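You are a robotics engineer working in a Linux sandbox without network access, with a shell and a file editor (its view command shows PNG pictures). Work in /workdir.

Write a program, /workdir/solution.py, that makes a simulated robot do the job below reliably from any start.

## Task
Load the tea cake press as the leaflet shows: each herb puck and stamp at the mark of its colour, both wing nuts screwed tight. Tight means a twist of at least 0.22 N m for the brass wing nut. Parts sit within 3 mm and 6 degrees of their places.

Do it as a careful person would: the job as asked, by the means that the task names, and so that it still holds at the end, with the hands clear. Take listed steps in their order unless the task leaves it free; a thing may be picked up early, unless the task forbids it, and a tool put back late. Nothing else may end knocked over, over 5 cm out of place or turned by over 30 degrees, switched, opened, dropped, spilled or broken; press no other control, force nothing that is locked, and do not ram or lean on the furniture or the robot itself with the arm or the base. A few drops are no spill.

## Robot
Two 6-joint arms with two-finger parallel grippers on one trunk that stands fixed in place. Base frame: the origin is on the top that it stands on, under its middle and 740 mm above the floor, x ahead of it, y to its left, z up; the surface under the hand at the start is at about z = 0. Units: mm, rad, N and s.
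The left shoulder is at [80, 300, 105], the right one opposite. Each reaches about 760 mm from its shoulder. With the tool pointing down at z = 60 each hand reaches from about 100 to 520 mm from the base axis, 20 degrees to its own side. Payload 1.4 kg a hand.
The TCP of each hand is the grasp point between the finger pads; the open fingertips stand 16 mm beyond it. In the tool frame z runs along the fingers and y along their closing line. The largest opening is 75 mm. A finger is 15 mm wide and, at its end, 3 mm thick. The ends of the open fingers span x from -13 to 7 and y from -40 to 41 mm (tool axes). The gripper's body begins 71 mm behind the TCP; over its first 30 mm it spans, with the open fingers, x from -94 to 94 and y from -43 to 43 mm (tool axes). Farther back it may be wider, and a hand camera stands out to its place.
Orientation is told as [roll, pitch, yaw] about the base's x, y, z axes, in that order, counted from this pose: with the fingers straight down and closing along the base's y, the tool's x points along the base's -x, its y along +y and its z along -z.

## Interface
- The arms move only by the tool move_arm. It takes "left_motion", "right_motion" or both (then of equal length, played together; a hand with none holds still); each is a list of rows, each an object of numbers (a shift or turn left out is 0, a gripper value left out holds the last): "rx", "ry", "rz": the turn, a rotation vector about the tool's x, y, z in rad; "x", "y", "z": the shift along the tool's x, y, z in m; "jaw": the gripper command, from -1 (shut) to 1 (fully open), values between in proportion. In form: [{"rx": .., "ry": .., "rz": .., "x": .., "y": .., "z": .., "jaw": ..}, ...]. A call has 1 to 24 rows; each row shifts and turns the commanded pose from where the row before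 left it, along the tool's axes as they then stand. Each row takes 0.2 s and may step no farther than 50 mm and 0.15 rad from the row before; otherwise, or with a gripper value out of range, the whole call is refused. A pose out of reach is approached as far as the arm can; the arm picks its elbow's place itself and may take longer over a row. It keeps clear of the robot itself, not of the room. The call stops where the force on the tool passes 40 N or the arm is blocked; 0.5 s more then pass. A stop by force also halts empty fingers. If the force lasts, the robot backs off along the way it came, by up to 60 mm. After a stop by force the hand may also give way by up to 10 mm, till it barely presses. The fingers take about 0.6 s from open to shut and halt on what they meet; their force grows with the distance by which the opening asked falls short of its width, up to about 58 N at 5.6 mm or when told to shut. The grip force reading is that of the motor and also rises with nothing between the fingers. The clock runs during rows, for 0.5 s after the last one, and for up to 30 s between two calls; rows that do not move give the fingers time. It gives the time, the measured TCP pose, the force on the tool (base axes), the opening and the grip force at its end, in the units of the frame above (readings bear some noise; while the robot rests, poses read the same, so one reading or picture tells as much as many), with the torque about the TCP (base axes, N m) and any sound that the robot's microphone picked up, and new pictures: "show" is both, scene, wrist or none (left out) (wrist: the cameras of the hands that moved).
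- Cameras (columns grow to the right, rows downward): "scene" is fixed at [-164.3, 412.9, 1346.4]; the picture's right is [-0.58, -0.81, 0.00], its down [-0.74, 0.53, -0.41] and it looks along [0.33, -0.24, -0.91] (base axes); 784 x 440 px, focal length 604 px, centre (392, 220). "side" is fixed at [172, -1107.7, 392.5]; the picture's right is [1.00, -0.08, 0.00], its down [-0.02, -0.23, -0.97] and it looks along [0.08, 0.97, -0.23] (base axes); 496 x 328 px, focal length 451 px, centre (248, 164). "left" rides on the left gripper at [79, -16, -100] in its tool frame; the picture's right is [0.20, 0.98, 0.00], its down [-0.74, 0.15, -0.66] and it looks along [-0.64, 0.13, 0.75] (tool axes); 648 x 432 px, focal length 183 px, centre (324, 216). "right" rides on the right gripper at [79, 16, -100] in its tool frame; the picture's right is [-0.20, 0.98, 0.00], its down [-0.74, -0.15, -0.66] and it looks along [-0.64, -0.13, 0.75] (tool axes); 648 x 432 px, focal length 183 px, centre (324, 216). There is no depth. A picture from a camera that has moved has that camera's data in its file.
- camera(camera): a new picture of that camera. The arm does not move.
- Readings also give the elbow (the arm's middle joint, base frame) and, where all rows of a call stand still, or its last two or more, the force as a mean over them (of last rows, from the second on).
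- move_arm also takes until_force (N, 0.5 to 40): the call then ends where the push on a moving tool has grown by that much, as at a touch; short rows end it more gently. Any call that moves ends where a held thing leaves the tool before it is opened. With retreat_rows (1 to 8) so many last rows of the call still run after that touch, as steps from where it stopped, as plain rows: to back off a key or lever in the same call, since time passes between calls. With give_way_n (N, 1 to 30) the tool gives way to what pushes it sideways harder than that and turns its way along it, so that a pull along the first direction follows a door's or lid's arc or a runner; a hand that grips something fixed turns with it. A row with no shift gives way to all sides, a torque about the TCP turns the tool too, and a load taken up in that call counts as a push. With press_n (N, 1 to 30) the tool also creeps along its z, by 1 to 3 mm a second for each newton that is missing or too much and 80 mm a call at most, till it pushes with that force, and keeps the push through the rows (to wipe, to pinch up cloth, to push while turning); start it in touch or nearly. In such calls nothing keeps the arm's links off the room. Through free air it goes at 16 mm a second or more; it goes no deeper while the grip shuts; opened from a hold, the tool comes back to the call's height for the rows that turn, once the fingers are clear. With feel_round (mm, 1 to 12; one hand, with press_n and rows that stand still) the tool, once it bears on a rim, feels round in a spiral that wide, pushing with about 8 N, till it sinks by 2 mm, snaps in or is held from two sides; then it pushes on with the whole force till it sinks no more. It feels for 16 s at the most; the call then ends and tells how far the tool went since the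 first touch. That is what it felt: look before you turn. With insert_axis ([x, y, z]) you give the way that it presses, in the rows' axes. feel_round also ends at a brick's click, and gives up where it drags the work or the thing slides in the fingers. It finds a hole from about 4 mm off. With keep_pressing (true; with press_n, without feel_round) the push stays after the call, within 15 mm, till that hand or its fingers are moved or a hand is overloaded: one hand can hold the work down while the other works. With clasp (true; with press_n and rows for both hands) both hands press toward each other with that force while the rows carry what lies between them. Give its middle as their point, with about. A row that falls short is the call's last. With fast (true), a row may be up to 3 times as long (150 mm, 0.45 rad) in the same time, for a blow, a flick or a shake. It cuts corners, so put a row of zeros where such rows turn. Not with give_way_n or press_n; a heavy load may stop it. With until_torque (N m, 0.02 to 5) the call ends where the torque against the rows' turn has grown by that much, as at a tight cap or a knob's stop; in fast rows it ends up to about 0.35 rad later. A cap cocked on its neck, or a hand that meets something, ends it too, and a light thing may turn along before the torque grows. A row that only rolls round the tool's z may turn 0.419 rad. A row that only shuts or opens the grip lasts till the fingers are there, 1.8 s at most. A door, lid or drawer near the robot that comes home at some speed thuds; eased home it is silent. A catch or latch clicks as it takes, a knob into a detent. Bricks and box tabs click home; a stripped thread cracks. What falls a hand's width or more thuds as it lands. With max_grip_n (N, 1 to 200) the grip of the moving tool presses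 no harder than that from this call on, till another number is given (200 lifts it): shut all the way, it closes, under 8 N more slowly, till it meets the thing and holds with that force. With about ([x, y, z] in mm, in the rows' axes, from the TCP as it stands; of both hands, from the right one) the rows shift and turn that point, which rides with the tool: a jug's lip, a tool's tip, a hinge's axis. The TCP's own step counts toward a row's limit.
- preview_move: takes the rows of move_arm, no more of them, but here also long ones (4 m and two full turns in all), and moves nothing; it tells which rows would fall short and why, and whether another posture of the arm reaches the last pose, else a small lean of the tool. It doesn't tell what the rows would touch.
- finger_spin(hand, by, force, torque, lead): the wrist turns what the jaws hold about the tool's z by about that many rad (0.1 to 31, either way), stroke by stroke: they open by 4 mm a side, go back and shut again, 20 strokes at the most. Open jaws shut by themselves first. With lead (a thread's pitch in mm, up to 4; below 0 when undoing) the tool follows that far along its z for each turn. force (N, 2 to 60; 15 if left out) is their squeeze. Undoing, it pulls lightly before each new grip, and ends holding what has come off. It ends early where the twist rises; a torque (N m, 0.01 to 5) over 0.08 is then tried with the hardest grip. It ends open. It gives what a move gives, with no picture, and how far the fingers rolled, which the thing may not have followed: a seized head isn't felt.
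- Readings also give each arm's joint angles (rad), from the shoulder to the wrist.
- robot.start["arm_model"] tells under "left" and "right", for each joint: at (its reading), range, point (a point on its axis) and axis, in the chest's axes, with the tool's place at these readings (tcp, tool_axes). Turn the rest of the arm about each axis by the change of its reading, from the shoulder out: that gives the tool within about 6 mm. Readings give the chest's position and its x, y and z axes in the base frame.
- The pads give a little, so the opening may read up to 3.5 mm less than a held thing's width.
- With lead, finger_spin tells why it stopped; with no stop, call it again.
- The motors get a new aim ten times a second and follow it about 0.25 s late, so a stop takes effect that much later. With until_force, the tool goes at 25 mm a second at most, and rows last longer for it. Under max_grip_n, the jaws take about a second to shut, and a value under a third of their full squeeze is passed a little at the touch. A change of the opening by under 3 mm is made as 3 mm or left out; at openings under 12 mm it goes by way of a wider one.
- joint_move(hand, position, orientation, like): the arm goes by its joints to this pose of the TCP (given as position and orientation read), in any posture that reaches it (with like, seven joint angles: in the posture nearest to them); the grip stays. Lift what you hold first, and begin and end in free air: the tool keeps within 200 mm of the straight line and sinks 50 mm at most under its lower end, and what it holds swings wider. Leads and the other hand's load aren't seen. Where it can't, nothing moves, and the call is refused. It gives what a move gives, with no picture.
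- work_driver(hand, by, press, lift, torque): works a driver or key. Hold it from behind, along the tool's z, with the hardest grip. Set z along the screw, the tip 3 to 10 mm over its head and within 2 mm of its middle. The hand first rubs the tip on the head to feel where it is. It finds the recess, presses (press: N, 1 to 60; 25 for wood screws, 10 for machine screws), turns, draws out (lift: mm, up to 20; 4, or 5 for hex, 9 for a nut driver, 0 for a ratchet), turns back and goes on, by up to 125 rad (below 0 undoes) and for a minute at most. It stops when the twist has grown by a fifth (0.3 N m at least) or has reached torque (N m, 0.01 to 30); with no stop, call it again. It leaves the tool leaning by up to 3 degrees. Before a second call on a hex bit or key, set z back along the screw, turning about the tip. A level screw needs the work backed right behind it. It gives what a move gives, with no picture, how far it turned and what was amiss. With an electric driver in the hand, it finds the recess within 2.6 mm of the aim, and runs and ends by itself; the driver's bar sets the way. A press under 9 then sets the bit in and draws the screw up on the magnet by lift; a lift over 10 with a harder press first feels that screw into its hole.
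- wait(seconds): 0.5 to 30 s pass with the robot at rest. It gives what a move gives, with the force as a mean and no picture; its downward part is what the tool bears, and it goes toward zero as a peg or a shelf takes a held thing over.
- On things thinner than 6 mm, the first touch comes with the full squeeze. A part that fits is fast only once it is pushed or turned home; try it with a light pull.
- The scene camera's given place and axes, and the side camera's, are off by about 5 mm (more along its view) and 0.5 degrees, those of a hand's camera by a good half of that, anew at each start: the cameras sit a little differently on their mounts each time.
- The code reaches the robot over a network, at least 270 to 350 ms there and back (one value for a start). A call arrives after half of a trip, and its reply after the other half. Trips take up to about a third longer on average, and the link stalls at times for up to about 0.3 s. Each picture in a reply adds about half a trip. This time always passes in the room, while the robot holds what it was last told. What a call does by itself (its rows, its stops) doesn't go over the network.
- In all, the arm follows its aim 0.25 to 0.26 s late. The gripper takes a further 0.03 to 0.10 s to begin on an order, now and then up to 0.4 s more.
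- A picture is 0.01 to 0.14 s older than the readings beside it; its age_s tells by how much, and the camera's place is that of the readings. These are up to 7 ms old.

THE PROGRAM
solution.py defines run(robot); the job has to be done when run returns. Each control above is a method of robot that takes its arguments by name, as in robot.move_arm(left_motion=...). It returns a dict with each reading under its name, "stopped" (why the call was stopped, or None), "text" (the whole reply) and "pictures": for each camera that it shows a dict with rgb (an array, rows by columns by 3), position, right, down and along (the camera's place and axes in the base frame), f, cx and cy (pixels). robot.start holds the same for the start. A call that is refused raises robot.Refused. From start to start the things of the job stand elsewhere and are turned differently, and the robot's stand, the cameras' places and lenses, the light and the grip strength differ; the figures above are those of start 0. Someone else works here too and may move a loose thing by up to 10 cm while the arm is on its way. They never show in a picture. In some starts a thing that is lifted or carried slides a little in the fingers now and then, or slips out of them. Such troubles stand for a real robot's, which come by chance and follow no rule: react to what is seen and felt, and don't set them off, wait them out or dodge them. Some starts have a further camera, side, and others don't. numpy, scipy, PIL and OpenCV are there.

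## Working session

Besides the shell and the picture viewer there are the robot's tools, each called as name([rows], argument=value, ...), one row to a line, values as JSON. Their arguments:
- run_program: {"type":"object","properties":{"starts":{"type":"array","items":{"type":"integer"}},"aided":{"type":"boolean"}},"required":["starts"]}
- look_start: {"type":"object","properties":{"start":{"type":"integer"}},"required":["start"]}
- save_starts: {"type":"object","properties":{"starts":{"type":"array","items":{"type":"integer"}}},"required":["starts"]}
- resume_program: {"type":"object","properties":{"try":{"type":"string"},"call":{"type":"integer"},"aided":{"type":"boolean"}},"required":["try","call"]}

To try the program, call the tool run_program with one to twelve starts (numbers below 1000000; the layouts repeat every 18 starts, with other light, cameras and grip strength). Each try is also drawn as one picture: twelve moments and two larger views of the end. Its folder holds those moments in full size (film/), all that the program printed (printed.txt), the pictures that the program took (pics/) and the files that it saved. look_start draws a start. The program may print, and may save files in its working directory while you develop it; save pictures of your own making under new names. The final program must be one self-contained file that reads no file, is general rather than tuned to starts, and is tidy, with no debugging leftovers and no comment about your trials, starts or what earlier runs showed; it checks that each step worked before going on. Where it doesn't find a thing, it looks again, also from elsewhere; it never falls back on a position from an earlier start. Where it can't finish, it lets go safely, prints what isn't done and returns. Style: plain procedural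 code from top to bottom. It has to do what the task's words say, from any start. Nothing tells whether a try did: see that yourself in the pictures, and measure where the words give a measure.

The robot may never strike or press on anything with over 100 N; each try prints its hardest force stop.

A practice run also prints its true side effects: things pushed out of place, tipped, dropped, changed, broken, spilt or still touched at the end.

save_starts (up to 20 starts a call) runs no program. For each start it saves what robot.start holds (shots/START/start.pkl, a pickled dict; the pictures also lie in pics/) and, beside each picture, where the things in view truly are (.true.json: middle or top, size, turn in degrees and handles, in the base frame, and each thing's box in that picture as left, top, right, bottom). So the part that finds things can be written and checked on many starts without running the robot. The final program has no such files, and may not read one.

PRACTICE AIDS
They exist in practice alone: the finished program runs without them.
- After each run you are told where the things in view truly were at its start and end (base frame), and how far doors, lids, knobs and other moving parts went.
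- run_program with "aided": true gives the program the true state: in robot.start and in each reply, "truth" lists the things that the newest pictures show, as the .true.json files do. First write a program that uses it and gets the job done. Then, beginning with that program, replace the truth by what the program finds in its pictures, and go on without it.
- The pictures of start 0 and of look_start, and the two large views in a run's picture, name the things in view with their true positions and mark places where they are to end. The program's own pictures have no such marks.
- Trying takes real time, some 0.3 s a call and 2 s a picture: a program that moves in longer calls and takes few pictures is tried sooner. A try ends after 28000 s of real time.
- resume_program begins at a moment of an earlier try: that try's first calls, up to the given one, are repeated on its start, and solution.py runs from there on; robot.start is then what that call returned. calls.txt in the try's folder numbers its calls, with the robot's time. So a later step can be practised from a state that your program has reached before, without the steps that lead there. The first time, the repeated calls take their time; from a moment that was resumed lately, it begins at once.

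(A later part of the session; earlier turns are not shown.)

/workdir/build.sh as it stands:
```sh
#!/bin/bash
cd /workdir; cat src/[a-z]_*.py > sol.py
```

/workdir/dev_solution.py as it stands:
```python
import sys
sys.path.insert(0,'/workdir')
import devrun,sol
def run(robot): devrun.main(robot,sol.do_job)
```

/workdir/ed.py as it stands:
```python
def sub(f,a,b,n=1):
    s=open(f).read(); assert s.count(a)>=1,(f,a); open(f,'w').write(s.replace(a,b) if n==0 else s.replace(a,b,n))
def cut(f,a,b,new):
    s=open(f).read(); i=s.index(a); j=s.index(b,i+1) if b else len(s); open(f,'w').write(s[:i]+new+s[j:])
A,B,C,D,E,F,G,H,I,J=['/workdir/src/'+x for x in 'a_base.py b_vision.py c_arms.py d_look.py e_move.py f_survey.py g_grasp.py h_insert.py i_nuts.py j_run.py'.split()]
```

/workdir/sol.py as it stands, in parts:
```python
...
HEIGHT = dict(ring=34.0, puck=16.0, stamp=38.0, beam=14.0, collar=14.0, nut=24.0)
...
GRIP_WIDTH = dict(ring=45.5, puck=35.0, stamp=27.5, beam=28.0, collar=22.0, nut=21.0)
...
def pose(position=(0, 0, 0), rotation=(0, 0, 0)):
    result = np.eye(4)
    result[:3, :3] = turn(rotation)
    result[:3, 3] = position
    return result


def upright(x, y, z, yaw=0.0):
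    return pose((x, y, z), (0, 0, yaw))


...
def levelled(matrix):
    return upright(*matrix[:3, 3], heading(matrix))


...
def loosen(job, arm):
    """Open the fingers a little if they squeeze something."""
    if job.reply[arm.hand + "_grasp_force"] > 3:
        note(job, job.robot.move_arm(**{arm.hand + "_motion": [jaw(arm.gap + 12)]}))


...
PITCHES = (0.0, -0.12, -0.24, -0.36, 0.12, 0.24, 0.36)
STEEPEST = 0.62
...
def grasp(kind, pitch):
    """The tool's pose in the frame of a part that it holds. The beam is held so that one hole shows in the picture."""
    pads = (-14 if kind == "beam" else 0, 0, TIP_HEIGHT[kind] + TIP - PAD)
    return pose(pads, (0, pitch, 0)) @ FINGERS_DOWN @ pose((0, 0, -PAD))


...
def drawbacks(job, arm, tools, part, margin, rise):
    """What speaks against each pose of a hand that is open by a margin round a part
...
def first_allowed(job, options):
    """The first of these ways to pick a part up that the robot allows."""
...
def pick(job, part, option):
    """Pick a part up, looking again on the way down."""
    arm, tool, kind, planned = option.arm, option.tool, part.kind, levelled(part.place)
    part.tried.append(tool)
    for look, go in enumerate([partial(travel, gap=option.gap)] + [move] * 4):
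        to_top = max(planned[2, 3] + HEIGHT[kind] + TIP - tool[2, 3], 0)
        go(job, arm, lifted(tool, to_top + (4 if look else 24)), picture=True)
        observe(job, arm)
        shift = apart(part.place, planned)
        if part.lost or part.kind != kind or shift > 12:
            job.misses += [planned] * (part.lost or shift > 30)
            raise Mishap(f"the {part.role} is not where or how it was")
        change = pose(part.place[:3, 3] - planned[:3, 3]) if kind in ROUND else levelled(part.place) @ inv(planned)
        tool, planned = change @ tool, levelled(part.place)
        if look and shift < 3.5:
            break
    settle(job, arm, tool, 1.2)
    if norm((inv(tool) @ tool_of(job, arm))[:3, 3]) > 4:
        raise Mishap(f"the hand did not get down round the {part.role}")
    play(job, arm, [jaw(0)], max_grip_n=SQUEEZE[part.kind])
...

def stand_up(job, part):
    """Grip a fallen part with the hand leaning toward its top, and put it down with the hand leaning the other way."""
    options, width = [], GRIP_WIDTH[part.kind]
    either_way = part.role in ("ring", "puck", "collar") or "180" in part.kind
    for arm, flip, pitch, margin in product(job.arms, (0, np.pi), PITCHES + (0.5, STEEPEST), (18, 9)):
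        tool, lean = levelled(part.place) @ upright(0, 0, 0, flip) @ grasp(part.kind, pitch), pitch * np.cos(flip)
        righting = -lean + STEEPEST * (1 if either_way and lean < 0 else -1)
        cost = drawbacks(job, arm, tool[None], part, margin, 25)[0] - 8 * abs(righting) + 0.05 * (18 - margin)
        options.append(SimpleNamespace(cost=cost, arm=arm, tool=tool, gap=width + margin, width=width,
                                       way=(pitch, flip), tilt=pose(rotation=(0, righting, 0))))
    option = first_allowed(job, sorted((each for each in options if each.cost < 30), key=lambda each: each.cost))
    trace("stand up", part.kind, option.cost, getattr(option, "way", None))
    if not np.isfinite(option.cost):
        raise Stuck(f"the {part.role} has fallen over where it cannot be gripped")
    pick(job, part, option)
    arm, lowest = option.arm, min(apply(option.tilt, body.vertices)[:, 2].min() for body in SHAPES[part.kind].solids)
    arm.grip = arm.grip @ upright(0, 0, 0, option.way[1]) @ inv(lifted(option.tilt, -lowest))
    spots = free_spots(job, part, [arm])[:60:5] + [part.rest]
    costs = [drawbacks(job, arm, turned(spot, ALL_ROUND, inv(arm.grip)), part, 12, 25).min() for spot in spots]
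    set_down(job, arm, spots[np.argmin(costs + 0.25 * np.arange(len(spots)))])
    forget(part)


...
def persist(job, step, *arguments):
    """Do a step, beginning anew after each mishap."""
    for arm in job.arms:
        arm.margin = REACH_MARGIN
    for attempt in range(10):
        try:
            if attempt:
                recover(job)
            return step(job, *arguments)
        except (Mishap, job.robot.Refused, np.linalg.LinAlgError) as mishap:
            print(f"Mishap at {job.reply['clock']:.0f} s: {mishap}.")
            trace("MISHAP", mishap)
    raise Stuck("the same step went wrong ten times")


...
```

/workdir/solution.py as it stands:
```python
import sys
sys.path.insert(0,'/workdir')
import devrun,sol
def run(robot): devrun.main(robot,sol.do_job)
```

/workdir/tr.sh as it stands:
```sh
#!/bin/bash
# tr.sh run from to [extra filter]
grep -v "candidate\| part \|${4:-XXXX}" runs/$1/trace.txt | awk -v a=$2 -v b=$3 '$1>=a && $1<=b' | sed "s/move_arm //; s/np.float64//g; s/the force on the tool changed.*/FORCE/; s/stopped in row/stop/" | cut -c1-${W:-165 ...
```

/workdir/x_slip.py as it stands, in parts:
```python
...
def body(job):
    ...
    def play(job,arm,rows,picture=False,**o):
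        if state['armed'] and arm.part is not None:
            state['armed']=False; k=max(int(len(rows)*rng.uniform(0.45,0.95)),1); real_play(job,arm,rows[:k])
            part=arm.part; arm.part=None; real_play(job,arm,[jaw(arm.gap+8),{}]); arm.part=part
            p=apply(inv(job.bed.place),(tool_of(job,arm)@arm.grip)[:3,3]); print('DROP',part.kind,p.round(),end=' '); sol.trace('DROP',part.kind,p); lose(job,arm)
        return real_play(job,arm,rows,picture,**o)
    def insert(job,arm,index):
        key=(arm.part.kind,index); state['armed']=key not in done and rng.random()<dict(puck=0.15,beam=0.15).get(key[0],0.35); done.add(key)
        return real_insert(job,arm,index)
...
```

```bash
cd /workdir && python - <<'E'
from ed import *
cut(G,'def stand_up','    option = first_allowed(job, sorted((each','''def stand_up(job, part):
    """Grip a fallen part with the hand leaning toward its top, and put it down with the hand leaning the other way.
    A round one that has rolled against something is gripped by its ends, and only laid on a free spot."""
    options, rolls = [], part.role in ("ring", "puck", "collar")
    for arm, quarters, pitch, margin in product(job.arms, range(0, 4, 2 - rolls), PITCHES + (0.5, STEEPEST), (18, 9)):
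        yaw, width = quarters * np.pi / 2, HEIGHT[part.role] if quarters % 2 else GRIP_WIDTH[part.kind]
        tool, lean = levelled(part.place) @ upright(0, 0, 0, yaw) @ grasp(part.kind, pitch), pitch * np.cos(yaw)
        righting = 0 if quarters % 2 else STEEPEST * (1 if lean < 0 and (rolls or "180" in part.kind) else -1) - lean
        cost = drawbacks(job, arm, tool[None], part, margin, 25)[0] - 8 * abs(righting) + 0.05 * (18 - margin)
        options.append(SimpleNamespace(cost=cost + 4 * (quarters % 2), arm=arm, tool=tool, width=width,
                                       gap=GRIP_WIDTH[part.kind] + margin, way=(pitch, yaw),
                                       tilt=pose(rotation=(0, righting, 0))))
''')
E
./build.sh; sed -n '/^def stand_up/,/^def fetch/p' sol.py; ./tr.sh 048_start4 58 100 landmark | cut -c1-140 | tail -25; cat resume.txt; cat x_load.py
```

```text
def stand_up(job, part):
    """Grip a fallen part with the hand leaning toward its top, and put it down with the hand leaning the other way.
    A round one that has rolled against something is gripped by its ends, and only laid on a free spot."""
    options, rolls = [], part.role in ("ring", "puck", "collar")
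    for arm, quarters, pitch, margin in product(job.arms, range(0, 4, 2 - rolls), PITCHES + (0.5, STEEPEST), (18, 9)):
        yaw, width = quarters * np.pi / 2, HEIGHT[part.role] if quarters % 2 else GRIP_WIDTH[part.kind]
        tool, lean = levelled(part.place) @ upright(0, 0, 0, yaw) @ grasp(part.kind, pitch), pitch * np.cos(yaw)
        righting = 0 if quarters % 2 else STEEPEST * (1 if lean < 0 and (rolls or "180" in part.kind) else -1) - lean
        cost = drawbacks(job, arm, tool[None], part, margin, 25)[0] - 8 * abs(righting) + 0.05 * (18 - margin)
        options.append(SimpleNamespace(cost=cost + 4 * (quarters % 2), arm=arm, tool=tool, width=width,
                                       gap=GRIP_WIDTH[part.kind] + margin, way=(pitch, yaw),
                                       tilt=pose(rotation=(0, righting, 0))))
    option = first_allowed(job, sorted((each for each in options if each.cost < 30), key=lambda each: each.cost))
    trace("stand up", part.kind, option.cost, getattr(option, "way", None))
    if not np.isfinite(option.cost):
        raise Stuck(f"the {part.role} has fallen over where it cannot be gripped")
    pick(job, part, option)
    arm, lowest = option.arm, min(apply(option.tilt, body.vertices)[:, 2].min() for body in SHAPES[part.kind].solids)
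    arm.grip = arm.grip @ upright(0, 0, 0, option.way[1]) @ inv(lifted(option.tilt, -lowest))
    spots = free_spots(job, part, [arm])[:60:5] + [part.rest]
    costs = [drawbacks(job, arm, turned(spot, ALL_ROUND, inv(arm.grip)), part, 12, 25).min() for spot in spots]
    set_down(job, arm, spots[np.argmin(costs + 0.25 * np.arange(len(spots)))])
    forget(part)


def fetch(job, part, goal, rise):
76 > left 6  [185.1 577.4 173.2] F [-0.9 -1.9 -0.9] Mz -0.01 gap 74.80 0.00 
77 > right 9  [329.2 -417.7 172.7] F [-3.8 1.9 -2.8] Mz 0.01 gap 75.20 0.00 
78 > right 9  [326.7 -295.8 171.6] F [1.9 0.3 1.2] Mz 0.03 gap 75.20 0.10 
79 > right 9  [330.4 -170.3 172.3] F [-2.0 -1.1 -1.2] Mz -0.01 gap 75.20 0.10 
80 > right 7  [312.0 -65.3 171.0] F [1.1 1.5 1.0] Mz 0.01 gap 75.20 0.10 
81 > right 20  [200.0 -461.8 174.5] F [0.8 -0.8 0.0] Mz -0.03 gap 75.20 0.10 
82 > left 23  [312.4 70.7 167.6] F [-1.3 0.8 -0.7] Mz 0.02 gap 74.80 0.10 
83 > left 7  [317.2 195.1 173.5] F [1.8 0.3 1.0] Mz -0.01 gap 74.80 0.10 
84 > left 9  [323.3 322.4 171.0] F [2.1 0.0 2.1] Mz -0.01 gap 74.80 0.00 
85 > left 9  [328.2 444.7 171.8] F [-2.2 -0.8 -1.3] Mz 0.01 gap 74.80 0.00 
86 > left 7  [301.2 541.8 173.4] F [0.6 0.8 0.1] Mz -0.01 gap 74.80 0.00 
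87 > left 15  [336.9 231.7 169.4] F [-1.5 0.1 -1.5] Mz -0.02 gap 74.80 0.00 
88 > left 5  [306.1 302.3 172.6] F [2.1 0.1 0.6] Mz -0.02 gap 74.80 0.10 
89 > left 9  [301.4 162.8 166.3] F [0.9 -0.5 0.6] Mz -0.05 gap 74.80 0.20 
90 > left 16  [201.0 462.2 174.0] F [1.3 1.4 1.1] Mz 0.02 gap 74.80 0.10 
91 > right 21  [255.8 -87.8 175.0] F [-1.2 -1.6 -1.2] Mz 0.02 gap 75.20 0.00 
92 > left 6  [278.1 556.2 172.8] F [-0.2 -0.2 1.3] Mz -0.04 gap 74.80 0.10 
93 > right 9  [250.9 -229.8 170.5] F [-0.1 -0.7 0.0] Mz -0.01 gap 75.20 0.10 
94 > left 7  [271.8 418.1 170.5] F [1.4 0.5 0.4] Mz 0.06 gap 74.80 0.10 
95 > right 15  [187.3 -428.5 173.4] F [-0.3 0.0 0.3] Mz 0.03 gap 75.20 0.00 
96 > right 13  [242.0 -292.4 174.4] F [1.2 -0.1 0.0] Mz -0.05 gap 75.20 0.00 
97 > right 11  [184.8 -166.6 173.0] F [-0.1 1.0 -0.8] Mz -0.03 gap 75.20 0.10 
98 > right 7  [183.2 -49.2 172.9] F [-0.8 -1.3 -2.1] Mz 0.01 gap 75.20 0.00 
99 > right 22  [195.4 -463.6 175.1] F [1.4 -1.1 1.9] Mz -0.03 gap 75.20 0.10 
100 > left 21  [161.9 79.1 172.2] F [-1.1 0.0 -0.6] Mz 0.00 gap 74.80 0.00 
046_start347 72 puck 1
import sys
sys.path.insert(0,'/workdir')
import devrun,sol,dev
from sol import *
def body(job):
    note(job,job.reply)
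    for a in job.arms: a.slid_grip=a.first_grip
    w=open('/workdir/resume.txt').read().split()
    for kind,index in zip(w[2::2],w[3::2]):
        try: persist(job,load,kind,int(index)); print('loaded',kind,index)
        except Stuck as e: print('stuck',e); break
def run(robot): devrun.main(robot,body)
```

```bash
cd /workdir && grep "candidate\|stand up\|MISHAP" runs/048_start4/trace.txt | awk '$1>=58' | awk '!/candidate/ || /puck/' | cut -c1-150 | awk '!/candidate/ || $(NF-7)>0.3' | head -50
```

```text
58 MISHAP the puck slipped out of the fingers
59 candidate puck red 0.37 1.00 0.78 [379.6 215.7 21.1] True False
59 candidate puck tilted by 90 degrees red 0.35 1.00 0.59 [391.0 215.9 0.6] True True
60 candidate puck red 0.43 0.85 0.69 [379.8 216.6 22.4] True False
61 candidate puck red 0.52 0.99 0.69 [380.1 218.2 22.4] True False
66 candidate puck red 0.36 0.87 0.63 [383.5 214.6 21.0] True False
74 candidate puck red 0.87 0.88 0.65 [384.2 214.4 22.3] True False
74 candidate puck red 0.33 0.89 0.59 [407.5 206.0 0.2] True True
74 candidate puck red 0.32 0.94 0.59 [411.2 204.5 -3.2] True True
74 candidate puck tilted by 90 degrees red 0.34 1.00 0.57 [396.8 211.0 0.6] True True
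82 candidate puck tilted by 90 degrees red 0.34 1.00 0.63 [391.7 226.7 0.7] True True
83 candidate puck red 0.49 0.99 0.78 [379.6 218.2 23.3] True False
84 candidate puck tilted by 90 degrees red 0.32 0.95 0.59 [392.0 212.6 1.1] True True
87 candidate puck tilted by 90 degrees red 0.50 0.96 0.77 [380.6 218.1 16.9] True False
87 candidate puck red 0.33 0.95 0.78 [380.2 217.1 20.8] True False
88 candidate puck red 0.41 0.86 0.71 [380.9 217.7 22.1] True False
88 candidate puck tilted by 90 degrees red 0.33 0.93 0.59 [393.0 214.0 1.0] True True
89 candidate puck red 0.61 1.00 0.69 [381.1 220.2 22.3] True False
94 candidate puck red 0.35 0.97 0.63 [383.6 215.4 21.6] True False
102 candidate puck red 0.79 0.88 0.65 [384.7 215.2 22.2] True False
102 candidate puck red 0.33 0.97 0.59 [408.2 206.8 0.1] True True
102 candidate puck red 0.33 0.91 0.59 [412.2 205.2 -3.5] False False
102 candidate puck tilted by 90 degrees red 0.35 1.00 0.57 [397.5 211.3 0.7] False False
103 candidate puck tilted by 90 degrees red 0.53 0.99 0.87 [380.8 218.4 17.3] True False
103 MISHAP the puck is not where or how it was
105 candidate puck tilted by 90 degrees red 0.52 1.00 0.89 [380.9 218.7 16.4] True False
106 candidate puck tilted by 90 degrees red 0.48 0.95 0.77 [380.7 218.9 17.0] True False
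106 candidate puck red 0.37 0.90 0.76 [380.9 219.0 20.8] True False
107 candidate puck tilted by 90 degrees red 0.51 0.99 0.95 [380.6 218.1 17.1] True False
107 candidate puck red 0.37 0.71 0.69 [379.4 220.8 20.9] True False
107 candidate puck red 0.32 0.63 0.61 [360.9 -119.0 8.2] False True
112 candidate puck red 0.39 0.79 0.67 [385.3 216.1 22.0] True False
120 candidate puck red 0.79 0.90 0.65 [384.8 215.2 22.2] True False
120 candidate puck red 0.31 0.93 0.59 [408.5 207.1 0.0] True True
120 candidate puck tilted by 90 degrees red 0.31 1.00 0.57 [397.2 211.4 0.5] True True
128 candidate puck tilted by 90 degrees red 0.39 0.99 0.63 [392.2 227.7 0.2] True True
129 candidate puck red 0.43 1.00 0.80 [379.9 219.2 22.8] True False
130 candidate puck red 0.35 0.86 0.71 [380.7 217.7 21.8] True False
130 candidate puck tilted by 90 degrees red 0.31 0.93 0.59 [392.1 213.4 1.2] True True
133 candidate puck tilted by 90 degrees red 0.45 1.00 0.90 [380.6 218.9 17.4] True False
133 candidate puck red 0.32 0.71 0.78 [377.8 219.3 21.6] True False
134 candidate puck tilted by 90 degrees red 0.47 0.91 0.79 [380.6 218.9 17.3] True False
135 candidate puck tilted by 90 degrees red 0.50 0.99 0.96 [380.7 218.2 17.3] True False
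135 candidate puck red 0.36 0.81 0.76 [379.3 221.2 21.2] True False
140 candidate puck red 0.43 0.84 0.65 [384.7 216.6 21.9] True False
140 candidate puck tilted by 90 degrees red 0.32 1.00 0.61 [394.1 206.7 0.9] True True
148 candidate puck red 0.79 0.89 0.65 [384.4 215.1 22.4] True False
148 candidate puck red 0.31 0.90 0.59 [407.5 206.9 0.4] True True
148 candidate puck red 0.31 0.91 0.59 [411.4 206.3 -2.3] True True
156 candidate puck tilted by 90 degrees red 0.39 0.99 0.63 [392.1 227.7 0.4] True True
```

```bash
cd /workdir && sed -i 's/rng.uniform(0.45,0.95)/rng.uniform(0.1,0.9)/; s/dict(puck=0.15,beam=0.15).get(key\[0\],0.35)/dict(puck=0.08,beam=0.15).get(key[0],0.3)/' x_slip.py && cp x_slip.py solution.py
```

```text
(no output)
```

run_program(starts=[8,9,10,11,12,13,14,15])

```text
start 8: the program ran to its end; ended at 591 s after 278 calls; force stops 0; side effects: none; picture: runs/049_start8/film.png
truly, at the start (base frame, mm): press bed middle [218.0, 80.0, 59.0], turned -25.0 degrees; mould ring middle [181.0, 445.0, 25.0], turned -90.0 degrees; hawthorn puck middle [246.0, 297.0, 16.0], turned 17.0 degrees; red stamp middle [271.0, -236.0, 27.0], turned -73.0 degrees; mould ring middle [179.0, 340.0, 25.0], turned -1.0 degrees; chrysanthemum puck middle [259.0, 429.0, 16.0], turned -37.0 degrees; yellow stamp middle [299.0, -317.0, 27.0], turned -86.0 degrees; mould ring middle [172.0, 255.0, 25.0], turned -56.0 degrees; mint puck middle [252.0, 362.0, 16.0], turned -90.0 degrees; green stamp middle [265.0, -142.0, 27.0], turned 82.0 degrees; press beam middle [314.0, 362.0, 15.0], turned -90.0 degrees; black collar middle [169.0, -218.0, 15.0], turned -9.0 degrees; black collar middle [278.0, -356.0, 15.0], turned 4.0 degrees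; brass wing nut middle [176.0, -133.0, 20.0], turned 167.0 degrees; brass wing nut middle [207.0, -307.0, 20.0], turned -130.0 degrees; stamp board middle [243.0, -240.0, 6.0], turned -86.0 degrees
truly, at the end (base frame, mm): press bed middle [218.0, 80.0, 59.0], turned -25.0 degrees; mould ring middle [218.0, 80.0, 35.0], turned 157.0 degrees; hawthorn puck middle [168.0, 103.0, 32.0], turned -42.0 degrees; red stamp middle [169.0, 103.0, 59.0], turned -126.0 degrees; mould ring middle [169.0, 103.0, 35.0], turned -108.0 degrees; chrysanthemum puck middle [217.0, 79.0, 32.0], turned -126.0 degrees; yellow stamp middle [218.0, 79.0, 59.0], turned -28.0 degrees; mould ring middle [267.0, 57.0, 35.0], turned -89.0 degrees; mint puck middle [267.0, 57.0, 32.0], turned -133.0 degrees; green stamp middle [267.0, 57.0, 59.0], turned 126.0 degrees; press beam middle [217.0, 81.0, 85.0], turned 155.0 degrees; black collar middle [125.0, 123.0, 99.0], turned 74.0 degrees; black collar middle [310.0, 37.0, 99.0], turned -42.0 degrees; brass wing nut middle [125.0, 123.0, 127.0], turned 86.0 degrees; brass wing nut middle [310.0, 37.0, 126.0], turned 25.0 degrees; stamp board middle [243.0, -240.0, 6.0], turned -86.0 degrees
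DROP nut [  -3. -110.   71.] Mishap at 460 s: the nut slipped out of the fingers.
all in
calls 278 pics 127 real 576 s cpu 54 clock 591.2

start 9: the program ran to its end; ended at 588 s after 253 calls; force stops 0; side effects: none; picture: runs/049_start9/film.png
truly, at the start (base frame, mm): press bed middle [240.0, 153.0, 59.0], turned 170.0 degrees; mould ring middle [224.0, 546.0, 25.0], turned -86.0 degrees; hawthorn puck middle [306.0, 385.0, 16.0], turned -86.0 degrees; red stamp middle [359.0, -113.0, 27.0], turned 178.0 degrees; mould ring middle [230.0, 463.0, 25.0], turned -86.0 degrees; chrysanthemum puck middle [295.0, 551.0, 16.0], turned -86.0 degrees; yellow stamp middle [328.0, -206.0, 27.0], turned -15.0 degrees; mould ring middle [235.0, 381.0, 25.0], turned -86.0 degrees; mint puck middle [283.0, 497.0, 16.0], turned -78.0 degrees; green stamp middle [317.0, -29.0, 27.0], turned -143.0 degrees; press beam middle [363.0, 472.0, 15.0], turned -86.0 degrees; black collar middle [207.0, -92.0, 15.0], turned 111.0 degrees; black collar middle [302.0, -94.0, 15.0], turned 79.0 degrees; brass wing nut middle [206.0, -10.0, 20.0], turned 159.0 degrees; brass wing nut middle [263.0, -207.0, 20.0], turned -173.0 degrees; mould board middle [290.0, 467.0, 6.0], turned -86.0 degrees
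truly, at the end (base frame, mm): 
DROP ring [ -17. -166.  116.] Mishap at 38 s: the ring slipped out of the fingers.
Mishap at 461 s: the nut slipped out of the fingers.
all in
calls 253 pics 122 real 588 s cpu 66 clock 588.1

start 10: the program ran to its end; ended at 30 s after 8 calls; force stops 0; side effects: none; picture: runs/049_start10/film.png
truly, at the start (base frame, mm): press bed middle [280.0, 177.0, 59.0], turned -7.0 degrees; mould ring middle [224.0, 559.0, 25.0], turned 43.0 degrees; hawthorn puck middle [310.0, 426.0, 16.0], turned -7.0 degrees; red stamp middle [373.0, -119.0, 27.0], turned 10.0 degrees; mould ring middle [231.0, 466.0, 25.0], turned -86.0 degrees; chrysanthemum puck middle [297.0, 553.0, 16.0], turned -86.0 degrees; yellow stamp middle [304.0, -217.0, 27.0], turned -84.0 degrees; mould ring middle [237.0, 383.0, 25.0], turned -86.0 degrees; mint puck middle [306.0, 501.0, 16.0], turned -67.0 degrees; green stamp middle [364.0, -43.0, 27.0], turned -104.0 degrees; press beam middle [364.0, 474.0, 15.0], turned -86.0 degrees; black collar middle [295.0, -57.0, 15.0], turned 85.0 degrees; black collar middle [275.0, -147.0, 15.0], turned 91.0 degrees; brass wing nut middle [305.0, -14.0, 20.0], turned 148.0 degrees; brass wing nut middle [236.0, -187.0, 20.0], turned 166.0 degrees; mould board middle [291.0, 470.0, 6.0], turned -86.0 degrees
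truly, at the end (base frame, mm): press bed middle [280.0, 177.0, 59.0], turned -7.0 degrees; mould ring middle [224.0, 559.0, 25.0], turned 43.0 degrees; hawthorn puck middle [310.0, 426.0, 16.0], turned -7.0 degrees; red stamp middle [373.0, -119.0, 27.0], turned 10.0 degrees; mould ring middle [231.0, 466.0, 25.0], turned -86.0 degrees; chrysanthemum puck middle [297.0, 553.0, 16.0], turned -86.0 degrees; yellow stamp middle [304.0, -217.0, 27.0], turned -84.0 degrees; mould ring middle [281.0, 387.0, 25.0], turned -87.0 degrees; mint puck middle [306.0, 501.0, 16.0], turned -67.0 degrees; green stamp middle [364.0, -43.0, 27.0], turned -104.0 degrees; press beam middle [364.0, 474.0, 15.0], turned -86.0 degrees; black collar middle [295.0, -57.0, 15.0], turned 85.0 degrees; black collar middle [275.0, -147.0, 15.0], turned 91.0 degrees; brass wing nut middle [305.0, -14.0, 20.0], turned 148.0 degrees; brass wing nut middle [236.0, -187.0, 20.0], turned 166.0 degrees; mould board middle [291.0, 470.0, 6.0], turned -86.0 degrees
Traceback (most recent call last):
  File "/workdir/sol.py", line 1725, in load
    arm = fetch(job, part, *drop_off(job, kind, index))
  File "/workdir/sol.py", line 1532, in fetch
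    pick(job, part, option)
    ~~~~^^^^^^^^^^^^^^^^^^^
  File "/workdir/sol.py", line 1420, in pick
    job.misses += [planned] * (part.lost or shift > 30)
                  ~~~~~~~~~~^~~~~~~~~~~~~~~~~~~~~~~~~~~
TypeError: can't multiply sequence by non-int of type 'numpy.bool'
calls 8 pics 11 real 37 s cpu 12 clock 29.4

start 11: the program ran to its end; ended at 872 s after 308 calls; force stops 0; side effects: none; picture: runs/049_start11/film.png
truly, at the start (base frame, mm): press bed middle [171.0, 103.0, 59.0], turned 179.0 degrees; mould ring middle [208.0, 464.0, 25.0], turned -101.0 degrees; hawthorn puck middle [247.0, 287.0, 16.0], turned -101.0 degrees; red stamp middle [286.0, -140.0, 27.0], turned -98.0 degrees; mould ring middle [202.0, 400.0, 25.0], turned 154.0 degrees; chrysanthemum puck middle [278.0, 450.0, 16.0], turned -101.0 degrees; yellow stamp middle [304.0, -202.0, 27.0], turned 108.0 degrees; mould ring middle [177.0, 300.0, 25.0], turned -101.0 degrees; mint puck middle [262.0, 369.0, 16.0], turned -101.0 degrees; green stamp middle [306.0, -44.0, 27.0], turned -18.0 degrees; press beam middle [323.0, 357.0, 15.0], turned -101.0 degrees; black collar middle [156.0, -145.0, 15.0], turned -50.0 degrees; black collar middle [245.0, -234.0, 15.0], turned -67.0 degrees; brass wing nut middle [202.0, -83.0, 20.0], turned -139.0 degrees; brass wing nut middle [144.0, -269.0, 14.0], turned 36.0 degrees; press leaflet middle [503.0, -133.0, 133.0], turned -91.0 degrees
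truly, at the end (base frame, mm): press bed middle [171.0, 103.0, 59.0], turned 179.0 degrees; mould ring middle [171.0, 103.0, 35.0], turned 71.0 degrees; hawthorn puck middle [226.0, 103.0, 32.0], turned -96.0 degrees; red stamp middle [224.0, 102.0, 59.0], turned -57.0 degrees; mould ring middle [118.0, 104.0, 35.0], turned 45.0 degrees; chrysanthemum puck middle [172.0, 104.0, 32.0], turned 168.0 degrees; yellow stamp middle [171.0, 102.0, 59.0], turned 170.0 degrees; mould ring middle [225.0, 102.0, 35.0], turned 121.0 degrees; mint puck middle [118.0, 104.0, 32.0], turned -179.0 degrees; green stamp middle [118.0, 104.0, 59.0], turned 51.0 degrees; press beam middle [171.0, 104.0, 85.0], turned 179.0 degrees; black collar middle [273.0, 101.0, 99.0], turned -100.0 degrees; black collar middle [70.0, 106.0, 99.0], turned -92.0 degrees; brass wing nut middle [273.0, 101.0, 127.0], turned -71.0 degrees; brass wing nut middle [117.0, 43.0, 12.0], turned 4.0 degrees; stamp board middle [237.0, -133.0, 6.0], turned -98.0 degrees
DROP ring [ -55. -241.   71.] Mishap at 75 s: the ring slipped out of the fingers.
DROP puck [-133. -237.   82.] Mishap at 188 s: the puck slipped out of the fingers.
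DROP nut [ 60.  73. 153.] Mishap at 578 s: the nut slipped out of the fingers.
STUCK nut 2 the nut has fallen over where it cannot be gripped
calls 308 pics 144 real 897 s cpu 242 clock 871.8

start 12: the program ran to its end; ended at 532 s after 233 calls; force stops 0; side effects: none; picture: runs/049_start12/film.png
truly, at the start (base frame, mm): press bed middle [336.0, 160.0, 59.0], turned -129.0 degrees; mould ring middle [249.0, 529.0, 25.0], turned 44.0 degrees; hawthorn puck middle [314.0, 372.0, 16.0], turned -90.0 degrees; red stamp middle [322.0, -120.0, 27.0], turned 16.0 degrees; mould ring middle [243.0, 455.0, 25.0], turned -90.0 degrees; chrysanthemum puck middle [310.0, 528.0, 16.0], turned -2.0 degrees; yellow stamp middle [347.0, -178.0, 27.0], turned -124.0 degrees; mould ring middle [243.0, 372.0, 25.0], turned -90.0 degrees; mint puck middle [318.0, 427.0, 16.0], turned -105.0 degrees; green stamp middle [331.0, -41.0, 27.0], turned -84.0 degrees; press beam middle [376.0, 455.0, 15.0], turned -90.0 degrees; black collar middle [254.0, -138.0, 15.0], turned 102.0 degrees; black collar middle [213.0, -139.0, 15.0], turned 116.0 degrees; brass wing nut middle [244.0, -25.0, 20.0], turned -77.0 degrees; brass wing nut middle [256.0, -190.0, 20.0], turned 65.0 degrees; mould board middle [303.0, 455.0, 6.0], turned -90.0 degrees
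truly, at the end (base frame, mm): press bed middle [336.0, 160.0, 59.0], turned -129.0 degrees; mould ring middle [336.0, 161.0, 35.0], turned -99.0 degrees; hawthorn puck middle [369.0, 203.0, 32.0], turned -85.0 degrees; red stamp middle [370.0, 202.0, 59.0], turned 80.0 degrees; mould ring middle [370.0, 203.0, 35.0], turned 151.0 degrees; chrysanthemum puck middle [336.0, 160.0, 32.0], turned -68.0 degrees; yellow stamp middle [336.0, 161.0, 59.0], turned -35.0 degrees; mould ring middle [302.0, 119.0, 35.0], turned -62.0 degrees; mint puck middle [302.0, 119.0, 32.0], turned -142.0 degrees; green stamp middle [303.0, 119.0, 59.0], turned 69.0 degrees; press beam middle [337.0, 160.0, 85.0], turned 51.0 degrees; black collar middle [400.0, 239.0, 99.0], turned 156.0 degrees; black collar middle [271.0, 81.0, 99.0], turned -85.0 degrees; brass wing nut middle [272.0, 81.0, 126.0], turned -79.0 degrees; brass wing nut middle [401.0, 239.0, 127.0], turned 162.0 degrees; stamp board middle [290.0, -126.0, 6.0], turned -84.0 degrees
DROP collar [208. 113. 153.] Mishap at 333 s: the collar slipped out of the fingers.
all in
calls 233 pics 125 real 528 s cpu 42 clock 531.4

start 13: the program ran to its end; ended at 49 s after 16 calls; force stops 0; side effects: none; picture: runs/049_start13/film.png
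truly, at the start (base frame, mm): press bed middle [224.0, 89.0, 59.0], turned 144.0 degrees; mould ring middle [252.0, 449.0, 25.0], turned -158.0 degrees; hawthorn puck middle [332.0, 319.0, 16.0], turned -78.0 degrees; red stamp middle [270.0, -210.0, 27.0], turned -33.0 degrees; mould ring middle [246.0, 386.0, 25.0], turned -78.0 degrees; chrysanthemum puck middle [307.0, 506.0, 16.0], turned 90.0 degrees; yellow stamp middle [369.0, -246.0, 27.0], turned 134.0 degrees; mould ring middle [263.0, 304.0, 25.0], turned -78.0 degrees; mint puck middle [315.0, 400.0, 16.0], turned -78.0 degrees; green stamp middle [282.0, -136.0, 27.0], turned 26.0 degrees; press beam middle [376.0, 413.0, 15.0], turned -78.0 degrees; black collar middle [221.0, -142.0, 15.0], turned -76.0 degrees; black collar middle [215.0, -231.0, 15.0], turned 34.0 degrees; brass wing nut middle [222.0, -82.0, 20.0], turned 1.0 degrees; brass wing nut middle [228.0, -279.0, 20.0], turned -165.0 degrees; mould board middle [305.0, 398.0, 6.0], turned -78.0 degrees
truly, at the end (base frame, mm): press bed middle [224.0, 89.0, 59.0], turned 144.0 degrees; mould ring middle [252.0, 449.0, 25.0], turned -158.0 degrees; hawthorn puck middle [332.0, 319.0, 16.0], turned -78.0 degrees; red stamp middle [270.0, -210.0, 27.0], turned -33.0 degrees; mould ring middle [309.0, 172.0, 17.0], turned 119.0 degrees; chrysanthemum puck middle [307.0, 506.0, 16.0], turned 90.0 degrees; yellow stamp middle [369.0, -246.0, 27.0], turned 134.0 degrees; mould ring middle [280.0, 346.0, 25.0], turned -80.0 degrees; mint puck middle [315.0, 400.0, 16.0], turned -78.0 degrees; green stamp middle [282.0, -136.0, 27.0], turned 26.0 degrees; press beam middle [376.0, 413.0, 15.0], turned -78.0 degrees; black collar middle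 [221.0, -142.0, 15.0], turned -76.0 degrees; black collar middle [215.0, -231.0, 15.0], turned 34.0 degrees; brass wing nut middle [222.0, -82.0, 20.0], turned 1.0 degrees; brass wing nut middle [228.0, -279.0, 20.0], turned -165.0 degrees; mould board middle [305.0, 398.0, 6.0], turned -78.0 degrees
DROP ring [ -22. -119.  117.] Mishap at 41 s: the ring slipped out of the fingers.
Traceback (most recent call last):
  File "/workdir/sol.py", line 1725, in load
    arm = fetch(job, part, *drop_off(job, kind, index))
  File "/workdir/sol.py", line 1532, in fetch
    pick(job, part, option)
    ~~~~^^^^^^^^^^^^^^^^^^^
  File "/workdir/sol.py", line 1420, in pick
    job.misses += [planned] * (part.lost or shift > 30)
                  ~~~~~~~~~~^~~~~~~~~~~~~~~~~~~~~~~~~~~
TypeError: can't multiply sequence by non-int of type 'numpy.bool'
calls 16 pics 10 real 51 s cpu 11 clock 49.1

start 14: the program ran to its end; ended at 560 s after 260 calls; force stops 0; side effects: none; picture: runs/049_start14/film.png
truly, at the start (base frame, mm): press bed middle [235.0, 133.0, 59.0], turned 95.0 degrees; mould ring middle [189.0, 543.0, 25.0], turned 19.0 degrees; hawthorn puck middle [300.0, 374.0, 16.0], turned -76.0 degrees; red stamp middle [279.0, -196.0, 27.0], turned -140.0 degrees; mould ring middle [212.0, 438.0, 25.0], turned -76.0 degrees; chrysanthemum puck middle [261.0, 536.0, 16.0], turned -76.0 degrees; yellow stamp middle [295.0, -261.0, 27.0], turned 155.0 degrees; mould ring middle [231.0, 358.0, 25.0], turned -76.0 degrees; mint puck middle [265.0, 475.0, 16.0], turned -6.0 degrees; green stamp middle [305.0, -56.0, 27.0], turned -45.0 degrees; press beam middle [341.0, 470.0, 15.0], turned -76.0 degrees; black collar middle [172.0, -159.0,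 15.0], turned 149.0 degrees; black collar middle [173.0, -203.0, 15.0], turned 120.0 degrees; brass wing nut middle [231.0, -34.0, 20.0], turned -56.0 degrees; brass wing nut middle [228.0, -225.0, 20.0], turned 95.0 degrees; mould board middle [270.0, 452.0, 6.0], turned -76.0 degrees
truly, at the end (base frame, mm): press bed middle [235.0, 133.0, 59.0], turned 95.0 degrees; mould ring middle [231.0, 187.0, 35.0], turned -73.0 degrees; hawthorn puck middle [240.0, 79.0, 32.0], turned 180.0 degrees; red stamp middle [239.0, 78.0, 59.0], turned -12.0 degrees; mould ring middle [239.0, 79.0, 35.0], turned -83.0 degrees; chrysanthemum puck middle [235.0, 133.0, 32.0], turned -169.0 degrees; yellow stamp middle [235.0, 134.0, 59.0], turned -146.0 degrees; mould ring middle [234.0, 134.0, 35.0], turned -37.0 degrees; mint puck middle [230.0, 187.0, 32.0], turned -82.0 degrees; green stamp middle [230.0, 187.0, 59.0], turned 150.0 degrees; press beam middle [235.0, 134.0, 85.0], turned 95.0 degrees; black collar middle [226.0, 235.0, 99.0], turned -76.0 degrees; black collar middle [243.0, 32.0, 99.0], turned -165.0 degrees; brass wing nut middle [231.0, -34.0, 20.0], turned -56.0 degrees; brass wing nut middle [311.0, -216.0, 20.0], turned 96.0 degrees; stamp board middle [248.0, -153.0, 6.0], turned -88.0 degrees
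DROP ring [121. -73.  71.] Mishap at 67 s: the ring slipped out of the fingers.
Mishap at 88 s: the ring slipped out of the fingers.
DROP puck [129. -96. 103.] Mishap at 160 s: the puck slipped out of the fingers.
DROP stamp [ -9.  -7. 134.] Mishap at 331 s: the stamp slipped out of the fingers.
Mishap at 372 s: the stamp slipped out of the fingers.
Traceback (most recent call last):
  File "/workdir/sol.py", line 1725, in load
    arm = fetch(job, part, *drop_off(job, kind, index))
  File "/workdir/sol.py", line 1526, in fetch
    pick(job, part, first)
    ~~~~^^^^^^^^^^^^^^^^^^
  File "/workdir/sol.py", line 1420, in pick
    job.misses += [planned] * (part.lost or shift > 30)
                  ~~~~~~~~~~^~~~~~~~~~~~~~~~~~~~~~~~~~~
TypeError: can't multiply sequence by non-int of type 'numpy.bool'
calls 260 pics 120 real 550 s cpu 72 clock 560.0

start 15: the program ran to its end; ended at 752 s after 317 calls; force stops 0; side effects: none; picture: runs/049_start15/film.png
truly, at the start (base frame, mm): press bed middle [279.0, 154.0, 59.0], turned 26.0 degrees; mould ring middle [234.0, 530.0, 25.0], turned -59.0 degrees; hawthorn puck middle [296.0, 335.0, 16.0], turned -85.0 degrees; red stamp middle [315.0, -167.0, 27.0], turned -153.0 degrees; mould ring middle [234.0, 422.0, 25.0], turned -89.0 degrees; chrysanthemum puck middle [302.0, 491.0, 16.0], turned -176.0 degrees; yellow stamp middle [362.0, -216.0, 27.0], turned -79.0 degrees; mould ring middle [233.0, 364.0, 25.0], turned 3.0 degrees; mint puck middle [305.0, 424.0, 16.0], turned -89.0 degrees; green stamp middle [295.0, -108.0, 27.0], turned -36.0 degrees; press beam middle [367.0, 425.0, 15.0], turned -89.0 degrees; black collar middle [298.0, -217.0, 15.0], turned 99.0 degrees; black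 collar middle [213.0, -149.0, 15.0], turned -23.0 degrees; brass wing nut middle [241.0, -66.0, 20.0], turned -169.0 degrees; brass wing nut middle [254.0, -238.0, 20.0], turned 127.0 degrees; mould board middle [294.0, 424.0, 6.0], turned -89.0 degrees
truly, at the end (base frame, mm): press bed middle [279.0, 154.0, 59.0], turned 26.0 degrees; mould ring middle [279.0, 154.0, 35.0], turned -128.0 degrees; hawthorn puck middle [232.0, 130.0, 32.0], turned -118.0 degrees; red stamp middle [231.0, 131.0, 59.0], turned -43.0 degrees; mould ring middle [231.0, 131.0, 35.0], turned -156.0 degrees; chrysanthemum puck middle [279.0, 153.0, 32.0], turned 113.0 degrees; yellow stamp middle [278.0, 154.0, 59.0], turned -32.0 degrees; mould ring middle [328.0, 178.0, 35.0], turned -154.0 degrees; mint puck middle [329.0, 178.0, 32.0], turned -87.0 degrees; green stamp middle [328.0, 178.0, 59.0], turned 152.0 degrees; press beam middle [278.0, 154.0, 85.0], turned -154.0 degrees; black collar middle [187.0, 110.0, 99.0], turned 35.0 degrees; black collar middle [370.0, 199.0, 99.0], turned -78.0 degrees; brass wing nut middle [188.0, 109.0, 127.0], turned 76.0 degrees; brass wing nut middle [371.0, 199.0, 126.0], turned -43.0 degrees; mould board middle [294.0, 424.0, 6.0], turned -89.0 degrees
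DROP ring [ 53. 179. 116.] Mishap at 44 s: the ring slipped out of the fingers.
DROP ring [ 65.  26. 138.] Mishap at 119 s: the ring slipped out of the fingers.
DROP stamp [ -52. -149.   88.] Mishap at 257 s: the stamp slipped out of the fingers.
Mishap at 322 s: the stamp slipped out of the fingers.
DROP beam [199. 205. 126.] Mishap at 437 s: the beam slipped out of the fingers.
Mishap at 455 s: the beam slipped out of the fingers.
DROP collar [ 64. -71. 151.] Mishap at 555 s: the collar slipped out of the fingers.
DROP nut [-136. -203.   79.] Mishap at 682 s: the nut slipped out of the fingers.
all in
calls 317 pics 146 real 701 s cpu 72 clock 751.8
```

```bash
cd /workdir && python - <<'E'
from ed import *
sub(G,'''        if part.lost or part.kind != kind or shift > 12:
            job.misses += [planned] * (part.lost or shift > 30)
''','''        if part.lost or shift > 30:
            job.misses.append(planned)
        if part.lost or part.kind != kind or shift > 12:
''')
sub(J,'np.linalg.LinAlgError) as mishap','ValueError, cv2.error) as mishap')
E
./build.sh; cp dev_solution.py solution.py; grep -n "DROP nut" runs/049_start11/trace.txt; awk '$1>=268' runs/049_start11/trace.txt | grep -v landmark | awk '!/candidate/ || $(NF-7)>0.3' | cut -c1-140 | sed 's/move_arm//' | tail -70
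```

```text
725:276 DROP nut [59.9 73.0 153.4]
268 >  left 2  [206.0 -61.0 76.2] F [-0.2 0.1 0.4] Mz -0.01 gap 38.90 0.00 
268 part nut None 0.67 1.00 1.00 [2.9 0.2 -0.1 | 0.7 -0.4 1.9]
269 >  left 2  [207.9 -63.1 55.2] F [0.4 -0.1 0.9] Mz 0.00 gap 38.90 0.10 
269 part nut None 0.68 1.00 1.00 [0.8 0.4 -0.1 | -0.1 0.2 0.0]
270 >  left 2  [208.2 -61.1 29.8] F [0.3 -1.4 1.3] Mz -0.01 gap 38.90 0.10 
271 >  left 1  [208.8 -63.7 30.2] F [-2.0 3.0 -1.3] Mz 0.02 gap 38.90 0.10 
272 >  left 1 {'max_grip_n': 58} [208.6 -63.6 30.1] F [0.0 0.0 0.4] Mz 0.00 gap 18.60 58.50 
272 gripped nut 18.60 [-0.4 -0.1 0.2 | -0.2 -0.1 0.3]
273 >  left 2  [209.5 -63.8 48.4] F [-1.0 1.0 -2.3] Mz 0.01 gap 18.60 57.90 
275 >  left 11  [107.4 34.2 175.2] F [0.1 -3.5 1.4] Mz 0.01 gap 18.60 58.10 
276 >  left 2  [107.2 35.2 175.4] F [0.6 -1.4 0.4] Mz 0.00 gap 26.70 0.10  heard: thud
276 DROP nut [59.9 73.0 153.4]
276 MISHAP the nut slipped out of the fingers
277 >  left 7  [76.4 33.2 172.4] F [0.5 3.6 -1.2] Mz -0.03 gap 75.10 0.00 
277 candidate nut tilted by 90 degrees None 0.41 0.82 0.94 [113.2 51.5 1.0] True True
277 candidate nut tilted by 90 degrees None 0.38 0.92 1.00 [170.8 149.6 19.6] True False
278 >  left 5  [46.6 104.9 175.2] F [-1.3 -1.7 1.4] Mz 0.02 gap 75.10 0.10 
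279 >  left 24  [234.4 415.5 172.3] F [1.4 0.9 0.9] Mz 0.03 gap 75.10 0.00 
280 >  left 4  [194.4 461.3 173.9] F [-1.3 -0.7 -0.8] Mz 0.02 gap 75.10 0.00 
281 >  right 24  [120.0 -50.6 180.7] F [-0.8 -2.8 -2.6] Mz -0.01 gap 75.10 0.00 
282 >  right 5  [46.7 -37.2 181.7] F [-0.2 0.5 0.7] Mz 0.02 gap 75.10 0.10 
282 candidate nut tilted by 90 degrees None 0.33 0.89 0.76 [116.0 59.8 -0.3] False True
283 >  right 9  [186.1 -61.7 170.1] F [1.6 1.8 0.7] Mz -0.04 gap 75.10 0.20 
284 >  left 4  [201.1 439.8 171.7] F [0.0 -0.9 -0.3] Mz 0.02 gap 75.10 0.00 
285 >  right 7  [203.3 -184.6 172.4] F [0.8 1.1 0.3] Mz 0.00 gap 75.10 0.10 
285 candidate nut None 0.40 1.00 1.00 [113.4 42.9 -0.5] True True
286 >  left 11  [237.7 300.6 168.6] F [1.0 0.0 0.6] Mz 0.05 gap 75.10 0.10 
287 >  right 19  [181.5 -430.2 174.6] F [-0.5 0.8 -1.3] Mz -0.02 gap 75.10 0.00 
288 >  right 13  [240.5 -294.4 173.1] F [-0.3 -0.4 -0.6] Mz -0.04 gap 75.10 0.00 
289 >  right 13  [179.3 -165.2 173.1] F [-0.2 -0.1 0.2] Mz 0.03 gap 75.10 0.00 
289 candidate nut None 0.37 1.00 1.00 [112.8 43.3 -0.7] True True
289 candidate nut tilted by 90 degrees None 0.36 0.85 0.94 [110.8 51.8 -0.9] True True
290 >  right 7  [176.0 -45.2 176.0] F [-0.4 -1.9 -1.6] Mz -0.03 gap 75.10 0.10 
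291 >  right 24  [192.7 -466.3 172.3] F [1.8 -1.1 1.2] Mz -0.06 gap 75.10 0.00 
292 >  left 15  [169.3 79.0 173.4] F [-0.7 -0.3 -0.8] Mz 0.01 gap 75.10 0.00 
292 candidate nut tilted by 140 degrees None 0.37 0.73 0.94 [112.8 46.5 -0.7] True True
292 candidate nut tilted by 90 degrees None 0.32 0.87 0.90 [115.0 50.3 -0.6] True True
293 >  left 6  [197.1 187.8 169.6] F [1.5 -0.7 -0.1] Mz -0.01 gap 75.10 0.00 
294 >  left 13  [232.3 343.1 167.8] F [0.1 0.8 0.8] Mz -0.02 gap 75.10 0.00 
295 >  left 11  [172.4 454.1 173.1] F [0.7 1.4 0.5] Mz -0.01 gap 75.10 0.10 
296 >  left 6  [174.7 581.7 177.3] F [-1.0 -2.1 -1.7] Mz 0.01 gap 75.10 0.00 
297 >  right 9  [329.0 -419.7 169.4] F [-0.8 0.5 -1.5] Mz 0.03 gap 75.10 0.00 
298 >  right 9  [327.0 -295.8 169.3] F [2.2 -0.6 0.6] Mz -0.04 gap 75.10 0.00 
299 >  right 9  [325.2 -167.9 172.5] F [-1.0 -1.4 -0.5] Mz 0.03 gap 75.10 0.10 
300 >  right 7  [307.4 -63.2 173.3] F [-0.1 -0.3 0.2] Mz -0.03 gap 75.10 0.00 
301 >  right 20  [196.6 -468.2 172.0] F [-1.6 1.6 -0.1] Mz -0.01 gap 75.10 0.00 
302 >  left 23  [326.3 80.0 169.7] F [1.0 -2.0 0.7] Mz 0.01 gap 75.10 0.00 
303 >  left 7  [321.5 204.7 173.6] F [2.1 -0.2 1.0] Mz 0.01 gap 75.10 0.20 
304 >  left 9  [325.1 329.5 168.6] F [-0.8 -0.9 0.2] Mz 0.01 gap 75.10 0.10 
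305 >  left 9  [322.0 454.8 174.7] F [-2.4 -0.4 -0.7] Mz 0.00 gap 75.10 0.10 
306 >  left 7  [296.6 547.1 174.6] F [-1.7 -1.3 -1.1] Mz -0.03 gap 75.10 0.10 
307 >  left 24  [103.6 32.9 172.1] F [0.1 0.6 0.6] Mz -0.01 gap 75.10 0.10 
308 >  left 3  [79.4 30.9 174.0] F [0.8 -0.3 -0.5] Mz 0.03 gap 75.10 0.10 
308 candidate nut tilted by 90 degrees None 0.39 0.85 0.95 [113.0 51.4 1.1] True True
308 stand up nut tilted by 90 degrees inf None
```

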